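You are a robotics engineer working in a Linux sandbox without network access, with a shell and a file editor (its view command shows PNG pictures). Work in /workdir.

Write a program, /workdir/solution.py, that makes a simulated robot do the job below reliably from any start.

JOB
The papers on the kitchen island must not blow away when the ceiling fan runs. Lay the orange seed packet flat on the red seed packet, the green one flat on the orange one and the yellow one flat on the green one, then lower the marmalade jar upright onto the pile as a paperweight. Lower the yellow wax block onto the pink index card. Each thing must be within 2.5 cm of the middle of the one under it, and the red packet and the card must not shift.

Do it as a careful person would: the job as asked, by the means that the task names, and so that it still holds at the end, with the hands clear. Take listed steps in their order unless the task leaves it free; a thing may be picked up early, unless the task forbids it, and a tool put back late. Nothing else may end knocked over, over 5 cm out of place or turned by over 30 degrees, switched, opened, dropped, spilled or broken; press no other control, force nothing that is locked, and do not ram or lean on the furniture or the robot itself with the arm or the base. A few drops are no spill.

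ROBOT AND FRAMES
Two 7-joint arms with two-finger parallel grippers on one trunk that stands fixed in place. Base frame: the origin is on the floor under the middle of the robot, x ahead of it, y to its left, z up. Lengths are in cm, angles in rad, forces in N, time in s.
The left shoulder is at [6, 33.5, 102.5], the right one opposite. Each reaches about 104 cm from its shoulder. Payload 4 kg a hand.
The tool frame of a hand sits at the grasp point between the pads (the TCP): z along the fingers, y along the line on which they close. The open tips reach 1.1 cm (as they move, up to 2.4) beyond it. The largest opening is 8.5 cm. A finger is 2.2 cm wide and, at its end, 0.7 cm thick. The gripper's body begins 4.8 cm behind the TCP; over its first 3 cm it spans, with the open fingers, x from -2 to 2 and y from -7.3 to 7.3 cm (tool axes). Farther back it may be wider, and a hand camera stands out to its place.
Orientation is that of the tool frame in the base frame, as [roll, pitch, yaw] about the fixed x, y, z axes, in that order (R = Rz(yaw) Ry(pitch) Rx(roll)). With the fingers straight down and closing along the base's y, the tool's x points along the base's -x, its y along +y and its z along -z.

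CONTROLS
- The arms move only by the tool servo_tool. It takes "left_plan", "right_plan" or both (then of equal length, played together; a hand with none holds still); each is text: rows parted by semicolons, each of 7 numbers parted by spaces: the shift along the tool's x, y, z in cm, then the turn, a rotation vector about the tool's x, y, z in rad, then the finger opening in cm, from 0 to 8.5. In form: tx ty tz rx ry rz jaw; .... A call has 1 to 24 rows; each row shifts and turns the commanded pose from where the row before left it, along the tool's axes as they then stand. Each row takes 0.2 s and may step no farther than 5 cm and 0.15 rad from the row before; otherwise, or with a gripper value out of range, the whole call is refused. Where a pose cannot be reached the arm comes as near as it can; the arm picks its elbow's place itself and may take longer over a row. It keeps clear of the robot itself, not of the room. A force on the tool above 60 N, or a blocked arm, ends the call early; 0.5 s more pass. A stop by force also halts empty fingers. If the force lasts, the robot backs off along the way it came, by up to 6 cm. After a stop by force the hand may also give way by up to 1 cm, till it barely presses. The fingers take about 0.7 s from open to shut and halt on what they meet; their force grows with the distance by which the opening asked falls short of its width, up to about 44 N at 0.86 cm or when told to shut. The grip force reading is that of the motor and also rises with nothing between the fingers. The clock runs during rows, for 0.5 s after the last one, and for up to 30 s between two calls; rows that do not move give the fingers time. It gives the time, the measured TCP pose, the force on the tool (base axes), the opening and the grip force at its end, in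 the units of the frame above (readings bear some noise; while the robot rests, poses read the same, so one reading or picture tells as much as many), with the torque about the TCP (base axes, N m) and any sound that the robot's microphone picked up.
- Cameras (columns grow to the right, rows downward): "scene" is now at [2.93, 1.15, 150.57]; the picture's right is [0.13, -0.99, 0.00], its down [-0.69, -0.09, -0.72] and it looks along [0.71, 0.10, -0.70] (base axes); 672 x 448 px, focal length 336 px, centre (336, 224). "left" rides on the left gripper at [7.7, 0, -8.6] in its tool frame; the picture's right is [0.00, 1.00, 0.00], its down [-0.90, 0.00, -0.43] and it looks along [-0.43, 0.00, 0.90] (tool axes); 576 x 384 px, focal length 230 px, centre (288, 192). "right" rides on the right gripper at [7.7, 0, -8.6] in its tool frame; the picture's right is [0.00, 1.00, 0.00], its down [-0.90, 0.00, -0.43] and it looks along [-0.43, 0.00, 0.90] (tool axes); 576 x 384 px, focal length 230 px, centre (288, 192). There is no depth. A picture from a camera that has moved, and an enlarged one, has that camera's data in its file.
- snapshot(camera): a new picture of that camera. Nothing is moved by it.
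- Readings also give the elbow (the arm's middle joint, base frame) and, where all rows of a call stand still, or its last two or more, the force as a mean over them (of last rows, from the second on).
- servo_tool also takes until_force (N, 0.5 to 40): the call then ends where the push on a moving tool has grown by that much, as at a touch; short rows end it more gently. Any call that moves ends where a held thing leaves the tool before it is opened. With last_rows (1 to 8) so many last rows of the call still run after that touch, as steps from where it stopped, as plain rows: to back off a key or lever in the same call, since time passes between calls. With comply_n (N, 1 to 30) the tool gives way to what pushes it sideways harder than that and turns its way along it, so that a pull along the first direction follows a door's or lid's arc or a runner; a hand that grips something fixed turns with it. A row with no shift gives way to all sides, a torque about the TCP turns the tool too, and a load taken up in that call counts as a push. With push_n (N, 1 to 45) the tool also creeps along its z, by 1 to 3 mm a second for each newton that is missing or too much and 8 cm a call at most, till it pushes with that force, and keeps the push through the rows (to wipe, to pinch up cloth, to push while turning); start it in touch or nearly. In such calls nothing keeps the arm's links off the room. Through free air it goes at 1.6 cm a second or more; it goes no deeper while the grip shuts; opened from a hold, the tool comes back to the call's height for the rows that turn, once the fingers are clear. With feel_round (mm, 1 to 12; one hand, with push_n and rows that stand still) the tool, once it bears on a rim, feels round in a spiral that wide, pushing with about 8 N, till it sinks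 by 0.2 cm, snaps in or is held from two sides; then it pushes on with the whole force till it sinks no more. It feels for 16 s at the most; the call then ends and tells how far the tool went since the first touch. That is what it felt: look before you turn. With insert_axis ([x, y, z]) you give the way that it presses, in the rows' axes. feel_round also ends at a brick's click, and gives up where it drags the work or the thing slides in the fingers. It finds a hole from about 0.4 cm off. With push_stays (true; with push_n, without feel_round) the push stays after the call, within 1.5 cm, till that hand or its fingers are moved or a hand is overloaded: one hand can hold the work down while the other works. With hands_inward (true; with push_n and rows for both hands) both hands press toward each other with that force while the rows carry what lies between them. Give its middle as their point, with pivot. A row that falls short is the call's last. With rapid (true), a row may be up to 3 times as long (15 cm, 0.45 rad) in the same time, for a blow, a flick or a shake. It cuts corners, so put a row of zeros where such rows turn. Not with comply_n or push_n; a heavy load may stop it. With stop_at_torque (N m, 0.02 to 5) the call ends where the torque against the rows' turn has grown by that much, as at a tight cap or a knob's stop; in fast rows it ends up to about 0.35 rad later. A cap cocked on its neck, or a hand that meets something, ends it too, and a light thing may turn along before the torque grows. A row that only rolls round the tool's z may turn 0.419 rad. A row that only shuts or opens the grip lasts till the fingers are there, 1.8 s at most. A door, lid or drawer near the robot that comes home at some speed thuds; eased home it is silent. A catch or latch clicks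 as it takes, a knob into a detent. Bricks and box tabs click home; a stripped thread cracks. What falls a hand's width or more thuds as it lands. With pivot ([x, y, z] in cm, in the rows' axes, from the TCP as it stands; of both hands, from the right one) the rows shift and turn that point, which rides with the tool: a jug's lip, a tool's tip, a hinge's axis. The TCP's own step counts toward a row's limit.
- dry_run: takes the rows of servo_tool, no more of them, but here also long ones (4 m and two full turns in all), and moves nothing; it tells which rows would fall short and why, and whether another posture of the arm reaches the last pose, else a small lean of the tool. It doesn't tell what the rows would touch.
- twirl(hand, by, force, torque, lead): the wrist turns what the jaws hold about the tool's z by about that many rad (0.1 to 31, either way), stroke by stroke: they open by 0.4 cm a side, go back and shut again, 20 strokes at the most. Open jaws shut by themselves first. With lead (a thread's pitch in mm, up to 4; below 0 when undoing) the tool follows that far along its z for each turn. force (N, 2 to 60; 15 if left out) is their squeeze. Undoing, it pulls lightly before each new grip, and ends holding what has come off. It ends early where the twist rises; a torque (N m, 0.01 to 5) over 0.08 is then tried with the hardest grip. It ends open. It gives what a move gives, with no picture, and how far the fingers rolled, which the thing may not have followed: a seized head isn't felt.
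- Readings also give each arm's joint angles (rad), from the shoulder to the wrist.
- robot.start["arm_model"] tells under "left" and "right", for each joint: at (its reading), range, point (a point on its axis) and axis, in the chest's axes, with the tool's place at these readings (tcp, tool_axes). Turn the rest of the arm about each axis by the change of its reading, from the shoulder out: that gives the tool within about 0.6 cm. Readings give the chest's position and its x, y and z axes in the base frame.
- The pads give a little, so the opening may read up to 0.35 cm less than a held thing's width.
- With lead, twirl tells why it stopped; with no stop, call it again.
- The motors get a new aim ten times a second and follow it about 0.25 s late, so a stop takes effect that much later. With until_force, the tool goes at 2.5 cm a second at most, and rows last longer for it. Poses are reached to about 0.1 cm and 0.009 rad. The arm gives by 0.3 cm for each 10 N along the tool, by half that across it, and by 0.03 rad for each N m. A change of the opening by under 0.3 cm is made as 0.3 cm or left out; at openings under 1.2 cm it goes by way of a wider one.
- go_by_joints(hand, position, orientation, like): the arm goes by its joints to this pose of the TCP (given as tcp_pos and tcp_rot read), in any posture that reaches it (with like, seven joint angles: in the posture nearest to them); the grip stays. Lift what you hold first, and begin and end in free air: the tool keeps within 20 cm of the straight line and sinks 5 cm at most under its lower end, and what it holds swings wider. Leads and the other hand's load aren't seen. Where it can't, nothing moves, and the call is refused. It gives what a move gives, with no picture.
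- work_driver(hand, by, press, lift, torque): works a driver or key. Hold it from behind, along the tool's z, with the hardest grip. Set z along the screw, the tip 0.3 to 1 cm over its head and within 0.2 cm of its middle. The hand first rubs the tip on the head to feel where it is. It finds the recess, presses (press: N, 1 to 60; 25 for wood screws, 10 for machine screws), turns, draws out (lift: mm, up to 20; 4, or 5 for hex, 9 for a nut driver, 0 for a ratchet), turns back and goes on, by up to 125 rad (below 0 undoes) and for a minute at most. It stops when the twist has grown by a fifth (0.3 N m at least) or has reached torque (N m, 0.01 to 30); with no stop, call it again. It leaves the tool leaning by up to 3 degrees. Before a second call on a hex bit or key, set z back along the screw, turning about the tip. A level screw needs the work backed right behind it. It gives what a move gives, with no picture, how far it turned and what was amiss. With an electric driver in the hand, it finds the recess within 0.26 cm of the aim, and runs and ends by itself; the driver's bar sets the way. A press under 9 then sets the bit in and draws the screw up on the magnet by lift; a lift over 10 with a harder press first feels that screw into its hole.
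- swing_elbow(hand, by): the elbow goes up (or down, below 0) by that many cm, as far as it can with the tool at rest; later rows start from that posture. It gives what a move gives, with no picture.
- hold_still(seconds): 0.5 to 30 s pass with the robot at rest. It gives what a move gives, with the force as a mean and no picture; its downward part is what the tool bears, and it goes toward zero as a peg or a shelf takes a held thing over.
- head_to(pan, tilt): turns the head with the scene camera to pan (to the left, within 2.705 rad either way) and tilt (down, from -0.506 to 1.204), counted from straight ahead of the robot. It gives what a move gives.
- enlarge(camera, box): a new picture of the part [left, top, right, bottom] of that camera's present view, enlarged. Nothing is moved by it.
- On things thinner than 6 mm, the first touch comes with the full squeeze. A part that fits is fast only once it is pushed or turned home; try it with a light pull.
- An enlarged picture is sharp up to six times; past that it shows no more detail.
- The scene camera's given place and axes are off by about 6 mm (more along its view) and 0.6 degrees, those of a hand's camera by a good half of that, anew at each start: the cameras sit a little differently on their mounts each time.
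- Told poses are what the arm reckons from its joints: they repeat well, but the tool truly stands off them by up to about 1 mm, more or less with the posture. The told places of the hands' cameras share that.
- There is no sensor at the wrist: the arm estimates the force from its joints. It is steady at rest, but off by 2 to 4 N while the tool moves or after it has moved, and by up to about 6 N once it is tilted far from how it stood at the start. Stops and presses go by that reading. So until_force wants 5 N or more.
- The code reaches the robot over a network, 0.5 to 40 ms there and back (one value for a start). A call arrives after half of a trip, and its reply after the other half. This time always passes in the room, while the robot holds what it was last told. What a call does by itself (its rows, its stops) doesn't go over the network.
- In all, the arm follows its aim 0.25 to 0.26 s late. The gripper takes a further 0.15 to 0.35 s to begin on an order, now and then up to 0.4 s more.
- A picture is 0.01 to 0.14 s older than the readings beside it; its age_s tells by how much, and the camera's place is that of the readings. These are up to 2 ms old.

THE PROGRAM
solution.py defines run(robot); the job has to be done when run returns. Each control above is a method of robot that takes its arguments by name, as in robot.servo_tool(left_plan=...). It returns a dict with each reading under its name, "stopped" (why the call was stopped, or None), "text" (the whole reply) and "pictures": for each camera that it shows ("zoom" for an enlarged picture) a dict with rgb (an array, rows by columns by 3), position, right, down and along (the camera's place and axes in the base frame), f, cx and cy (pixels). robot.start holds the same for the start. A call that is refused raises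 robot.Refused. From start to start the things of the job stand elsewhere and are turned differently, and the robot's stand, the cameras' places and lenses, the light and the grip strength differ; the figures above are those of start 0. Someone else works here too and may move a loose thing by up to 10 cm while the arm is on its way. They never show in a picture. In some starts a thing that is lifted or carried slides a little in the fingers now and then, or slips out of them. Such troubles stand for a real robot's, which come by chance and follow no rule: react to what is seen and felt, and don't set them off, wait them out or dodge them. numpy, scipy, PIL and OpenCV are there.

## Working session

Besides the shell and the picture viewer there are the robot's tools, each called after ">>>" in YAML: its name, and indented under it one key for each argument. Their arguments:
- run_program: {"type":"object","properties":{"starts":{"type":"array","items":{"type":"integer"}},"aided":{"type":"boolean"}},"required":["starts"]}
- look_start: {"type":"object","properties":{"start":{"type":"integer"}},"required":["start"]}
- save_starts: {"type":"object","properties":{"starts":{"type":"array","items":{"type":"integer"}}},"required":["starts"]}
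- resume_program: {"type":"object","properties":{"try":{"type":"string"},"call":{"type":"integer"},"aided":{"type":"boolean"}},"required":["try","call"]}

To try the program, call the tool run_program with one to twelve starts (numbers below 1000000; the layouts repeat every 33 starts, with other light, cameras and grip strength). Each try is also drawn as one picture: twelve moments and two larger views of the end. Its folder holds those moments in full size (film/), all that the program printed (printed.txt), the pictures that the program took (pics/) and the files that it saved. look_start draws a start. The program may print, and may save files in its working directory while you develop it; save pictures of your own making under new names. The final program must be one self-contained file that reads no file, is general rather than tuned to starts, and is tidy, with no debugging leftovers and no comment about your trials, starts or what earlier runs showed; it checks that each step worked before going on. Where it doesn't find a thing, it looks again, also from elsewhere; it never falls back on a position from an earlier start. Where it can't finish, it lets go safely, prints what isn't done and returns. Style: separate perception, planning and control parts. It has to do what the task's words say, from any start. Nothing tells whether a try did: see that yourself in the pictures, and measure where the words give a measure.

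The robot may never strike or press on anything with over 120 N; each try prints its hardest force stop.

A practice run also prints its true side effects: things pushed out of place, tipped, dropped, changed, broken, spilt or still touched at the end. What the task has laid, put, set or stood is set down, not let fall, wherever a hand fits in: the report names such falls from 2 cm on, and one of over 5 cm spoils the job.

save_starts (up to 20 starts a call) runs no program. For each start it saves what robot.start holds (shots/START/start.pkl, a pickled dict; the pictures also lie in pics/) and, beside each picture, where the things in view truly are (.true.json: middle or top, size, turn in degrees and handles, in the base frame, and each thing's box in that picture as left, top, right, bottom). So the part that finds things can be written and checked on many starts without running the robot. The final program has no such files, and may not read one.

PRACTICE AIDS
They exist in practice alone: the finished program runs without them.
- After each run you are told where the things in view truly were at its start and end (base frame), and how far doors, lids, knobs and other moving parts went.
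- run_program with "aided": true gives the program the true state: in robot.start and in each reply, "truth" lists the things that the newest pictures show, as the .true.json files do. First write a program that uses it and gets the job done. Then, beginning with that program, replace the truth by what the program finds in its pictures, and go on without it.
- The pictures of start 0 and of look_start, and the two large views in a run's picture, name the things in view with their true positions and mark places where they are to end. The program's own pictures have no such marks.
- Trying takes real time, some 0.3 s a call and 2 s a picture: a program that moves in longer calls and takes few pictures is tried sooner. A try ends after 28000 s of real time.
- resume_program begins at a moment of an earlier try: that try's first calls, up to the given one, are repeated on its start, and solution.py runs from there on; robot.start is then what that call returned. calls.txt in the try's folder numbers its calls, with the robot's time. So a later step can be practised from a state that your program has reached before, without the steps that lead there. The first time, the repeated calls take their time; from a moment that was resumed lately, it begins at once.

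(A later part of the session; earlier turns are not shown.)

```bash
cd /workdir; ls; wc -l src/*.py; cat build.sh; ls runs
```

```text
build.sh
data.py
explib.py
lib.py
mont.py
offplan.py
pics
runs
shots
solution.py
src
src_old
src_v2
start0
summ.py
tmp
  262 src/a_models.py
  366 src/b_see.py
   29 src/b_truth.py
  368 src/c_plan.py
  132 src/d_control.py
  461 src/e_job.py
   68 src/z_dev.py
 1686 total
#!/bin/bash
# usage: build.sh truth|dev|final
cd /workdir
case $1 in
 truth) cat src/a_models.py src/b_truth.py src/c_plan.py src/d_control.py src/e_job.py src/z_dev.py > solution.py;;
 dev) cat src/a_models.py src/b_see.py src/c_plan.py src/d_control.py src/e_job.py src/z_dev.py > solution.py;;
 final) cat src/a_models.py src/b_see.py src/c_plan.py src/d_control.py src/e_job.py > solution.py;;
esac
python3 -c "import solution" && wc -l solution.py
003_start0
004_start0
005_start0
006_start0
006_start30
007_start1
007_start11
007_start12
007_start14
007_start2
007_start20
007_start25
007_start28
007_start3
007_start4
007_start6
007_start9
008_start0
008_start12
009_start69
009_start70
009_start72
009_start75
009_start77
009_start86
009_start91
009_start94
```

```bash
cd /workdir; cat src/a_models.py; cat src/c_plan.py
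```

```text
"""Pile four seed packets under a marmalade jar and weigh an index card down with a wax block.

Parts: models (things, hand, arm), perception, planning, control, and the job that ties them
together. Lengths are in cm and angles in rad, in the base frame unless said otherwise.
"""
from contextlib import suppress
from dataclasses import dataclass, field, replace
from functools import lru_cache
from itertools import product

import cv2
import numpy as np
from scipy import ndimage
from scipy.spatial.transform import Rotation

# ======================================================================================
# Models
# ======================================================================================

RED, ORANGE, GREEN, YELLOW = "red packet", "orange packet", "green packet", "yellow packet"
JAR, BLOCK, CARD = "marmalade jar", "wax block", "index card"
PACKETS = (RED, ORANGE, GREEN, YELLOW)
STEPS = ((ORANGE, RED), (GREEN, ORANGE), (YELLOW, GREEN), (JAR, YELLOW), (BLOCK, CARD))

SIZES = {JAR: (6.8, 6.8, 9.5), BLOCK: (8.0, 5.6, 2.6), CARD: (12.7, 7.6, 0.2),
         **{name: (11.0, 7.5, 0.4) for name in PACKETS}}
LID_RADIUS, LID_HEIGHT = 2.95, 1.4
WORKTOP_HEIGHT = 88.0  # nominal: the height in use is felt with the fingers

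SIDES = {"left": 1, "right": -1}
UPPER_ARM, FOREARM, WRIST_TO_TCP = 42.07, 31.43, 30.95
WIDE_OPEN = 8.5
PAD_HALF_WIDTH, PAD_THICKNESS = 1.1, 0.7
HAND_CAMERA = np.array([7.7, 0.0, -8.6])  # its place in the tool frame

# A hand's pose is an array of x, y, z, heading and tilt. The heading is the compass direction of
# the camera's side; the tilt leans the fingers that way. The jaws always close level.
Z, HEADING, TILT = 2, 3, 4


def wrap(angle, period=2 * np.pi):
    return (angle + period / 2) % period - period / 2


def turned(xy, angle):
    """Plane vectors turned about the vertical; shapes broadcast."""
    xy = np.asarray(xy, float)
    cos, sin = np.cos(angle), np.sin(angle)
    return np.stack([cos * xy[..., 0] - sin * xy[..., 1], sin * xy[..., 0] + cos * xy[..., 1]], -1)


def at_height(xy, z):
    xy = np.asarray(xy, float)
    return np.concatenate([xy, np.broadcast_to(z, xy.shape[:-1])[..., None]], -1)


def raised(pose, by):
    return pose + np.array([0, 0, by, 0, 0])


def tool_axes(poses):
    """Rotation matrices whose columns are the tool's x, y and z."""
    ch, sh = np.cos(poses[..., HEADING]), np.sin(poses[..., HEADING])
    ct, st = np.cos(poses[..., TILT]), np.sin(poses[..., TILT])
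    return np.stack([np.stack([ct * ch, ct * sh, st], -1), np.stack([sh, -ch, 0 * ch], -1),
                     np.stack([st * ch, st * sh, -ct], -1)], -1)


def subdivide(path, step, turn):
    """Poses along a polyline, the first included, at most `step` and `turn` apart."""
    poses = [path[0]]
    for a, b in zip(path, path[1:]):
        count = max(np.linalg.norm((b - a)[:3]) / step, np.linalg.norm((b - a)[3:]) / turn)
        poses.extend(np.linspace(a, b, int(np.ceil(count - 1e-9)) + 1)[1:])
    return np.array(poses)


@dataclass(eq=False)
class Thing:
    name: str
    xy: np.ndarray
    yaw: float  # direction of the long side
    z: float  # of the underside
    doubt: float = 0.5  # how far off the place may be; infinite once the thing was missed there

    @property
    def size(self):
        return np.array(SIZES[self.name])

    @property
    def top(self):
        return self.z + self.size[2]

    @property
    def flat(self):
        return self.size[2] < 1.0

    @property
    def lost(self):
        return np.isinf(self.doubt)

    def gap(self, points):
        """Level distance of points from the footprint, negative inside it."""
        offset = points[..., :2] - self.xy
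        if self.name == JAR:
            return np.hypot(offset[..., 0], offset[..., 1]) - self.size[0] / 2
        excess = np.abs(turned(offset, -self.yaw)) - self.size[:2] / 2
        along, across = excess[..., 0], excess[..., 1]
        outside = np.hypot(np.maximum(along, 0), np.maximum(across, 0))
        return outside + np.minimum(np.maximum(along, across), 0)

    def footprint(self, inset=0.0):
        return self.xy + turned(rim_of(self.name)[0] * (1 - 2 * inset / self.size[:2]), self.yaw)


@lru_cache(None)
def rim_of(name, spacing=0.5):
    """Points round a thing's footprint and their outward normals, in its own axes."""
    length, width, _ = SIZES[name]
    if name == JAR:
        normals = turned([1, 0], np.arange(0, 2 * np.pi, 2 * spacing / length))
        return normals * length / 2, normals
    corners = np.array([[1, -1], [1, 1], [-1, 1], [-1, -1], [1, -1]]) * [length / 2, width / 2]
    points, normals = [], []
    for k, (a, b) in enumerate(zip(corners, corners[1:])):
        count = round(np.linalg.norm(b - a) / spacing)
        points.extend(a + np.outer((np.arange(count) + 0.5) / count, b - a))
        normals.extend([turned([1, 0], k * np.pi / 2)] * count)
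    return np.array(points), np.array(normals)


@dataclass
class World:
    top: float = WORKTOP_HEIGHT
    corners: np.ndarray = None  # of the island's top, counter-clockwise
    things: dict = field(default_factory=dict)  # by name; what was laid down last comes last

    def others(self, name):
        return [thing for thing in self.things.values() if thing.name != name]

    def level_under(self, thing):
        """The height on which a thing would come to lie."""
        return max((other.top for other in self.others(thing.name) if other.flat and not other.lost
                    and other.gap(thing.footprint(0.6)).min() < 0), default=self.top)

    def lying_on(self, name):
        """The things that were laid down after a thing and overlap it, the uppermost first."""
        things = list(self.things.values())
        thing = self.things[name]
        return [other for other in things[:things.index(thing):-1]
                if not other.lost and thing.flat and thing.gap(other.footprint(0.6)).min() < 0]

    def lay(self, thing):
        self.things.pop(thing.name, None)
        self.things[thing.name] = replace(thing, z=self.level_under(thing))

    def settle(self, held=None):
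        """Let each thing but the held one rest on what lay there before it."""
        resting = replace(self, things={})
        for thing in self.others(held):
            resting.lay(thing)
        self.things.update(resting.things)

    def with_thing(self, thing):
        return replace(self, things={**self.things, thing.name: thing})

    def without(self, *names):
        return replace(self, things={k: v for k, v in self.things.items() if k not in names})

    def inset(self, points):
        """How far inside the island's edge points lie."""
        edges = np.roll(self.corners, -1, 0) - self.corners
        inward = turned(edges, np.pi / 2) / np.linalg.norm(edges, axis=1, keepdims=True)
        return ((points[..., None, :2] - self.corners) * inward).sum(-1).min(-1)

    def places(self, spacing):
        """A grid of points over the island."""
        ticks = (np.arange(low, high, spacing)
                 for low, high in zip(self.corners.min(0), self.corners.max(0)))
        grid = np.stack(np.meshgrid(*ticks), -1).reshape(-1, 2)
        return grid[self.inset(grid) > 0]


@dataclass
class Load:
    """A thing in the hand, placed relative to the TCP in level axes along the heading."""
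    name: str
    offset: np.ndarray
    turn: float
    drop: float  # from the TCP down to the thing's underside

    @classmethod
    def of(cls, thing, pose):
        drop = max(pose[Z] - thing.z, tip_drop(thing.size[1], pose[TILT]))
        return cls(thing.name, turned(thing.xy - pose[:2], -pose[HEADING]),
                   thing.yaw - pose[HEADING], drop)

    def thing_at(self, pose):
        return Thing(self.name, pose[:2] + turned(self.offset, pose[HEADING]),
                     pose[HEADING] + self.turn, pose[Z] - self.drop)

    def underside(self, poses):
        rim = self.offset + turned(rim_of(self.name)[0], self.turn)
        return at_height(poses[:, None, :2] + turned(rim, poses[:, None, HEADING]),
                         poses[:, None, Z] - self.drop)


def tip_reach(opening):
    """How far the fingertips stand beyond the TCP."""
    return np.interp(opening, [0, 5.0, 7.0, 7.5, 8.5], [2.36, 2.04, 1.6, 1.42, 1.05])


def tip_drop(opening, tilt):
    """How far the fingertips' lowest edge lies under the TCP."""
    return tip_reach(opening) * np.cos(tilt) + PAD_HALF_WIDTH * np.abs(np.sin(tilt))


def box_points(spans, spacing):
    """Points over the faces of a box given by its x, y and z spans."""
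    ticks = [np.linspace(a, b, int(np.ceil(abs(b - a) / spacing)) + 1) for a, b in spans]
    grid = np.array(list(product(*ticks)))
    return grid[np.isclose(grid[:, :, None], np.array(spans)).any((1, 2))]


@lru_cache(None)
def hand_points(opening):
    """Points over the hand, in the tool frame."""
    half, tip = opening / 2, tip_reach(opening)
    finger = np.vstack([
        box_points([(-PAD_HALF_WIDTH, PAD_HALF_WIDTH), (half, half + PAD_THICKNESS),
                    (tip - 0.7, tip)], 0.75),
        box_points([(-1.1, 1.1), (half, half + 1.45), (tip - 4.4, tip - 0.7)], 1.3),
        box_points([(-1.9, 1.9), (half, max(half + 3.3, 6.6)), (-9.6, tip - 4.5)], 2.0)])
    body = [box_points(spans, 2.6) for spans in (
        [(-2.0, 2.0), (-3.9, 3.9), (-10.0, -4.8)],  # palm
        [(-3.8, 3.8), (-3.8, 3.8), (-20.0, -10.0)],  # wrist
        [(-5.5, -3.0), (-1.7, 1.7), (-12.4, -8.4)],  # connector
        [(5.0, 10.1), (-2.2, 2.2), (-12.0, -8.2)],  # camera
        [(3.8, 8.1), (-4.6, 4.6), (-17.3, -13.4)])]  # wrist housing
    return np.vstack([finger, finger * [1, -1, 1], *body])


def shoulder_of(side):
    return np.array([6.0, 33.5 * SIDES[side], 102.5])


def arm_posture(side, poses):
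    """Shoulder-to-wrist distance, and the joint angles of the posture with the elbow on top."""
    fingers = tool_axes(poses)[..., 2]
    wrist = poses[..., :3] - WRIST_TO_TCP * fingers - shoulder_of(side)
    span = np.linalg.norm(wrist, axis=-1)
    azimuth = np.arctan2(wrist[..., 1], wrist[..., 0])
    bend = (span ** 2 - UPPER_ARM ** 2 - FOREARM ** 2) / (2 * UPPER_ARM * FOREARM)
    elbow = np.arccos(np.clip(bend, -1, 1))
    lift = np.arccos(wrist[..., 2] / span) - np.arctan2(FOREARM * np.sin(elbow),
                                                        UPPER_ARM + FOREARM * np.cos(elbow))
    level = np.sin(lift + elbow)
    forearm = np.stack([level * np.cos(azimuth), level * np.sin(azimuth), np.cos(lift + elbow)], -1)
    pitch = np.arccos(np.clip((forearm * fingers).sum(-1), -1, 1))
    sign, zero = SIDES[side], 0 * span
    roll = sign * (azimuth - poses[..., HEADING])
    return span, np.stack([-sign * azimuth, lift, zero, elbow, zero, pitch, roll], -1)


# ======================================================================================
# Planning
# ======================================================================================

TILTS = np.radians([0, 10, 15, 20, 25, 30, 35, 40, 45, 50])
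HEADINGS = np.radians(np.arange(-180, 180, 15))
LOOK_HEIGHT = 18.0  # of the TCP over the island: the hand clears the jar on the pile
CARRY_CLEARANCE = 2.2  # of a load over flat things
TALL_MARGIN, FLAT_MARGIN = 1.0, 0.3  # least room between the hand and things
JAR_GRIP_DEPTH = 3.0
SLIDE_OPENING = 1.2
SAFE_FALL = 4.7  # a load is carried no higher than this unless there is no other way
SQUEEZE = {JAR: 5.0, BLOCK: 4.4, **dict.fromkeys(PACKETS, 6.8)}  # openings asked in a grip


@dataclass(eq=False)
class Goal:
    xy: np.ndarray
    z: float
    yaw: float = None  # preferred direction of the long side


@dataclass
class Move:
    """What one hand is to do; the pose is where it grips, lets go or presses."""
    side: str
    pose: np.ndarray
    cost: float
    path: list = None
    level: float = None  # on which the fingertips are to work


def over(value, limit):
    return np.maximum(value - limit, 0)


def strain(side, poses):
    """Cost of poses to the arm: zero where they are easy, infinite out of reach."""
    span, joints = arm_posture(side, poses)
    azimuth, pitch, roll = (np.abs(joints[..., k]) for k in (0, 5, 6))
    reached = (span < 72.4) & (span > 26.0) & (azimuth < 2.0) & (pitch < 1.95) & (roll < 2.6)
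    cost = 0.3 * over(span, 68.5) + 0.2 * over(30.0, span) + 1.5 * over(roll, 1.5) \
        + 2.0 * over(0.45, pitch)
    return np.where(reached, cost, np.inf)


def room(world, poses, opening, load=None):
    """For each pose, the least room that the hand and its load have from tall and flat things.

    Things count as columns, so what is free at a pose is free straight above it too.
    """
    points = poses[:, None, :3] + hand_points(opening) @ tool_axes(poses).swapaxes(1, 2)
    if load:
        points = np.concatenate([points, load.underside(poses)], 1)
    tall, flat = np.full(len(poses), np.inf), np.full(len(poses), np.inf)
    for thing in world.others(load and load.name):
        near = np.linalg.norm(poses[:, :2] - thing.xy, axis=1) < 28.0
        low = (points[..., 2] < thing.top + (0.05 if thing.flat else 3.0)) & near[:, None]
        gaps = thing.gap(points[low])
        if not thing.flat:
            rise = points[low][:, 2] - thing.top
            gaps = np.where(rise > 0, np.hypot(over(gaps, 0), rise), gaps)
        np.minimum.at(flat if thing.flat else tall, np.nonzero(low)[0], gaps)
    return tall, flat


def pose_costs(world, side, poses, lift, opening=WIDE_OPEN):
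    """Cost of working at poses that the hand enters and leaves from `lift` straight above."""
    cost = np.maximum(strain(side, poses), strain(side, raised(poses, lift)))
    reached = np.isfinite(cost)
    tall, flat = room(world, poses[reached], opening)
    crowding = 0.8 * over(3.0, tall) + 4.0 * over(0.9, flat)
    cost[reached] += np.where((tall >= TALL_MARGIN) & (flat >= FLAT_MARGIN), crowding, np.inf)
    return cost


def facing(side, xy, headings):
    """Headings, by whole turns, nearest to the direction from the shoulder."""
    offset = xy - shoulder_of(side)[:2]
    azimuth = np.arctan2(offset[1], offset[0])
    return azimuth + wrap(headings - azimuth)


def hover_over(thing, pose):
    """The pose straight above at which the open hand is clear of a thing."""
    return raised(pose, thing.top + tip_drop(WIDE_OPEN, pose[TILT]) + 1.9 - pose[Z])


def headroom(name):
    """How far a hand must be able to rise from where it takes or leaves a thing."""
    return {JAR: JAR_GRIP_DEPTH + 4.0, BLOCK: 4.0}.get(name, 3.2)


def grip_ways(world, thing):
    """Rows of heading, offsets along and across it, the level to grip at, and cost."""
    halves = thing.yaw + np.array([0, np.pi])
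    if thing.name == JAR:
        return [(heading, 0, 0, thing.top - JAR_GRIP_DEPTH, 0) for heading in HEADINGS]
    if thing.name == BLOCK:  # a skew grip turns the block into the jaws
        return [(heading + skew, along, 0, thing.z + 0.5, 7 * abs(skew) + 0.5 * abs(along))
                for heading in halves for skew in np.radians([0, -8, 8, -16, 16])
                for along in (0, -1.5, 1.5)]
    ways = [(heading, along, across, world.top, 0.3 * abs(along) + 3 * abs(across))
            for heading in halves for along in (0, -1, 1, -2, 2, -3, 3, -4, 4, -4.8, 4.8)
            for across in (0, -0.2, 0.2)]
    bearers = [other for other in world.others(thing.name) if abs(other.top - thing.z) < 0.05]
    return ways + [  # on top of another thing it can also be pinched where that bears it
        (heading, along, 0, thing.z, cost + 1.5) for heading, along, across, _, cost in ways
        if across == 0 and any(other.gap(thing.xy + turned([along, 0], heading)) < -0.3
                               for other in bearers)]


def grips(world, thing, side):
    """The ways in which one hand can take a thing, cheapest first."""
    heading, along, across, level, cost, tilt = np.array(
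        [(*way, tilt) for way in grip_ways(world, thing) for tilt in TILTS]).T
    tips = np.where(level > world.top, tip_drop(thing.size[1], tilt), tip_drop(WIDE_OPEN, tilt))
    above = 0.0 if thing.name == JAR else tips + 0.1
    poses = np.column_stack([thing.xy + turned(np.column_stack([along, across]), heading),
                             level + above, facing(side, thing.xy, heading), tilt])
    rest = world.without(thing.name)
    cost = cost + 2.0 * tilt + 4.0 * over(tilt, 0.6) + pose_costs(rest, side, poses, headroom(thing.name))
    if thing.flat and thing.z > world.top:  # the closing fingers must not catch what is under it
        cost[room(rest, poses, thing.size[1])[1] < FLAT_MARGIN] = np.inf
    return [Move(side, poses[k], cost[k], level=level[k]) for k in np.argsort(cost) if np.isfinite(cost[k])]


def path_cost(world, side, path, opening, load=None):
    """Cost of a path, infinite where it is out of reach or comes too near to a thing."""
    poses = subdivide(path, 1.5, 0.12)
    if np.isinf(strain(side, poses[1:])).any():
        return np.inf
    tall, flat = room(world, poses, opening, load)
    if tall.min() < min(1.8, tall[0] - 0.2, tall[-1] - 0.2) or flat[1:].min(initial=9) < 0:
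        return np.inf
    cost = 0.015 * len(poses) + 0.3 * over(3.0, tall.min())
    if load:  # a load travels over the island and, where it can, over nothing else
        middles = poses[:, :2] + turned(load.offset, poses[:, HEADING])
        inset = world.inset(middles)
        if inset.min() < min(4.0, inset[0] - 0.3, inset[-1] - 0.3):
            return np.inf
        gaps = [thing.gap(middles) for thing in world.others(load.name)]
        cost += 0.06 * (np.min(gaps, 0) < 4.5).sum()
    return cost


def carry_path(world, side, start, end, load):
    """The cheapest way for a load between two poses: straight, round things, or over them."""
    line = (end - start)[:2]
    aside = np.append(turned(line, np.pi / 2) / max(np.linalg.norm(line), 1e-6), [0, 0, 0])
    bends = [[]] + [[(share, swerve) for share in shares]
                    for swerve in (6, -6, 12, -12, 18, -18, 26, -26)
                    for shares in ((0.5,), (0.15,), (0.85,), (0.0, 1.0))]
    flats = [thing.top for thing in world.others(load.name) if thing.flat]
    lowest = max(flats, default=world.top) + CARRY_CLEARANCE
    levels = [lowest] + sorted(thing.top + 2.0 for thing in world.others(load.name) if not thing.flat)
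    for level in levels:
        a, b = (raised(pose, level + load.drop - pose[Z]) for pose in (start, end))
        paths = [[a, *(a + share * (b - a) + swerve * aside for share, swerve in bend), b]
                 for bend in bends]
        costs = [path_cost(world, side, path, WIDE_OPEN, load) for path in paths]
        best = int(np.argmin(costs))
        if np.isfinite(costs[best]):
            risk = 12.0 if level > world.top + SAFE_FALL else 0.6 * (level - lowest)
            return paths[best], costs[best] + risk
    return None, np.inf


def carry_legs(world, load, path):
    """A path in short legs, the shortest where a load that slid down would push something."""
    poses = subdivide(path, 1.0, 0.1)[1:]
    gaps = np.min([other.gap(load.underside(poses)).min(1) for other in world.others(load.name)], 0)
    return np.split(poses, [k for k in range(1, len(poses)) if k % 3 == 0 or gaps[k] < 0.5])


def releases(world, side, start, load, goal):
    """The poses from which the load, held as it is, can be set on the goal, cheapest first."""
    headings = np.append(HEADINGS, start[HEADING])
    if goal.yaw is not None:
        headings = np.append(headings, goal.yaw - load.turn + np.array([0, np.pi]))
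    headings = facing(side, goal.xy, headings)
    poses = np.column_stack([goal.xy - turned(load.offset, headings), 0 * headings + goal.z + load.drop,
                             headings, 0 * headings + start[TILT]])
    cost = 0.3 * np.abs(headings - start[HEADING])
    if goal.yaw is not None:
        cost += 0.9 * np.sqrt(np.abs(wrap(headings + load.turn - goal.yaw, np.pi)))
    cost += pose_costs(world.without(load.name), side, raised(poses, 0.2), headroom(load.name))
    for other in world.others(load.name):  # the load should not come to lie over a neighbour
        if other.gap(goal.xy) > 0:
            penalty = 3.0 if other.name == CARD else np.inf
            cost += np.where(other.gap(load.underside(poses)).min(1) < 0.3, penalty, 0)
    return [Move(side, poses[k], cost[k]) for k in np.argsort(cost) if np.isfinite(cost[k])]


def delivery(world, side, start, load, goal):
    """The release and the carrying path for a load, or None."""
    for release in releases(world, side, start, load, goal)[:4]:
        path, cost = carry_path(world, side, start, release.pose, load)
        if path:
            return replace(release, path=path, cost=release.cost + cost)
    return None


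def visible_share(pose, load, thing):
    """The share of a thing's outline that a hand's camera sees ahead of the fingers and the load."""
    axes, held = tool_axes(pose), load.thing_at(pose)
    eye = pose[:3] + axes @ HAND_CAMERA
    rays = at_height(thing.footprint(), thing.top) - eye
    x, y, z = (rays @ axes).T
    visible = (np.abs(np.arctan2(x, z) + 0.2) < 0.4) & (np.abs(y) < np.hypot(x, z))
    for level in np.linspace(held.z, held.top, 4):
        visible &= held.gap(eye + rays * (level - eye[2]) / rays[:, 2:]) > 0.7
    return visible.mean()


def vantage(world, start, load, release, base):
    """A carrying path that ends near the release, where the base shows past the load, or None."""
    arrival, options = release.path[-1], []
    for distance, direction in [(0, 0), *product((4.0, 6.0, 8.0, 10.0), HEADINGS[::2])]:
        pose = arrival + np.append(turned([distance, 0], arrival[HEADING] + direction), [0, 0, 0])
        share = visible_share(pose, load, base)
        if share > 0.36 and world.inset(load.thing_at(pose).xy) > min(4.0, world.inset(base.xy) - 0.5):
            cost = 0.1 * np.linalg.norm((pose - start)[:2]) + 0.2 * distance + 8.0 * over(0.55, share)
            if distance:
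                cost += path_cost(world, release.side, [pose, arrival], WIDE_OPEN, load)
            options.append((cost + strain(release.side, pose), pose))
    for cost, pose in sorted(options, key=lambda option: option[0])[:4]:
        path, cost = carry_path(world, release.side, start, pose, load) if np.isfinite(cost) else (0, cost)
        if cost < release.cost + 5.0:
            return path
    return None


def transfer(world, name, goal, bias=lambda move: 0.0):
    """The best grip from which the same hand can also set the thing on the goal, or None."""
    thing = world.things[name]
    options, bound = [], np.inf
    for grip in sorted((replace(grip, cost=grip.cost + bias(grip)) for side in SIDES
                        for grip in grips(world, thing, side)), key=lambda move: move.cost):
        if grip.cost > bound + 1.0:
            break
        for release in releases(world, grip.side, grip.pose, Load.of(thing, grip.pose), goal)[:1]:
            options.append((grip.cost + release.cost, grip))
            bound = min(bound, options[-1][0])
    best = None
    for least, grip in sorted(options, key=lambda option: option[0])[:8]:
        if best and best.cost < least + 2.0:
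            break
        release = delivery(world, grip.side, grip.pose, Load.of(thing, grip.pose), goal)
        if release and (best is None or grip.cost + release.cost < best.cost):
            best = replace(grip, cost=grip.cost + release.cost)
    return best


def shifting_strokes(world, thing, shift):
    """The best stroke of each hand's shut fingertips that shifts a thing.

    On the bare island the thing is pressed on and drawn along. That would also drag anything that
    lies under it, so there it is pushed by its edge.
    """
    heading, tilt = np.array(list(product(HEADINGS, TILTS))).T
    spot, level, stroke, cost = thing.xy, thing.top, shift, 2.0 * tilt
    if thing.z > world.top:
        way = shift / np.linalg.norm(shift)
        edge = (thing.size[:2] / 2 / np.abs(turned(way, -thing.yaw)).clip(1e-6)).min()
        spot, level, stroke = thing.xy - (edge + 3.0) * way, thing.z, shift + 1.8 * way
        cost[tilt * (turned([1, 0], heading) @ way) > 0.05] = np.inf  # the tips would ride up on it
    for side in SIDES:
        starts = np.column_stack([np.tile(spot, (len(tilt), 1)), level + tip_drop(SLIDE_OPENING, tilt),
                                  facing(side, spot, heading), tilt])
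        ends = starts + np.append(stroke, [0, 0, 0])
        costs = cost + pose_costs(world, side, raised(starts, 0.1), 3.0, SLIDE_OPENING) \
            + pose_costs(world.without(thing.name), side, raised(ends, 0.1), 3.0, SLIDE_OPENING)
        best = np.argmin(costs)
        yield Move(side, starts[best], costs[best], [ends[best]], level)


def slide(world, name):
    """A stroke that slides a thing to where it is easier to take, or None."""
    thing, rest = world.things[name], world.without(name)
    rim = thing.footprint()
    gaps = [(other, min(other.gap(rim).min() - 0.1, 1.0)) for other in world.others(name)]
    for length in (2.0, 3.5, 5.0, 7.5, 10.0, 13.0):
        options = []
        for angle in np.arange(12) * np.pi / 6:
            shift = turned([length, 0], thing.yaw + angle)
            moved = replace(thing, xy=thing.xy + shift)
            moved.z = rest.level_under(moved)
            swept = rim + np.linspace(0, 1, 12)[:, None, None] * shift
            if world.inset(moved.xy) < min(4.0, world.inset(thing.xy)) \
                    or any(other.gap(swept).min() < least for other, least in gaps):
                continue
            ease = min((grip.cost for side in SIDES for grip in grips(world, moved, side)[:1]),
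                       default=np.inf)
            if thing.z > world.top:  # getting it down onto the island is progress by itself
                ease = min(ease, 2.0 if moved.z == world.top else np.inf) + abs(np.sin(2 * angle))
            if np.isfinite(ease):
                options += [replace(stroke, cost=stroke.cost + ease)
                            for stroke in shifting_strokes(world, thing, shift)]
        best = min(options, key=lambda move: move.cost, default=None)
        if best and best.cost < 2.0 + length:
            return best
    return None


def free_spots(world, name, near):
    """Goals on the bare island with room round them, best first."""
    spots = world.places(3.0)
    spots = spots[world.inset(spots) > 7.0]
    radius = np.hypot(*SIZES[name][:2]) / 2 if name != JAR else SIZES[name][0] / 2
    cost = 0.03 * np.linalg.norm(spots - near, axis=1)
    for other in world.others(name):
        gap = other.gap(spots) - radius - (10.0 if other.lost else 0.0)
        cost += np.where(gap > 1.5, 0.2 * over(7.0, gap), np.inf)
    goals = []
    for k in np.argsort(cost):
        if np.isfinite(cost[k]) and all(np.linalg.norm(spots[k] - goal.xy) > 7 for goal in goals):
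            goals.append(Goal(spots[k], world.top, None if name == JAR else 0.0))
    return goals[:6]


def detour(world, name, goal, movable, worth):
    """A thing and a free spot for it that bring a transfer's cost under `worth`, or None.

    That is a thing in the way, or the thing itself, to be gripped anew there.
    """
    options = []
    for other in (world.things[other] for other in (*movable, name)):
        if other.name != name and not transfer(world.without(other.name), name, goal):
            continue
        for spot in free_spots(world, other.name, other.xy if other.name != name else goal.xy):
            first = transfer(world, other.name, spot)
            after = world.with_thing(replace(other, xy=spot.xy, z=spot.z, yaw=0.0))
            second = first and transfer(after, name, goal)
            if second and max(first.cost, second.cost) < worth:
                options.append((first.cost + second.cost, other.name, spot))
    return min(options, key=lambda option: option[0])[1:] if options else None


def look_pose(world, side, xy):
    """A pose clear over all things from which the hand's camera sees a place and its surroundings."""
    offset = xy - shoulder_of(side)[:2]
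    distance, heading = np.linalg.norm(offset), np.arctan2(offset[1], offset[0])
    tilt = np.interp(distance, [35, 70], [0, np.radians(25)])
    radius = np.clip(distance - np.interp(distance, [35, 70], [1, 9]), 30, 75)
    place = shoulder_of(side)[:2] + turned([radius, 0], heading)
    return np.array([*place, world.top + LOOK_HEIGHT, heading, tilt])


def park_pose(world, side):
    sign = SIDES[side]
    return np.array([24.0, 66.0 * sign, world.top + 24.0, sign, 0.0])


def free_path(world, side, start, end, opening):
    """A way for the empty hand: straight, or else by way of poses over its ends. None if blocked."""
    def above(pose):
        heights = [z for z in world.top + np.array([7.0, 11.0, 15.5]) if z > pose[Z]]
        return [[]] + [[pose + [0, 0, z - pose[Z], 0, lean]]
                       for z in heights for lean in np.radians([0, 10, 20])]

    paths = [[start, *first, *last, end] for first in above(start) for last in above(end)]
    for path in sorted(paths, key=lambda p: (len(p), len(subdivide(p, 1.0, 0.04)))):
        if np.isfinite(path_cost(world, side, path, opening)):
            return path[1:]
    return None
```

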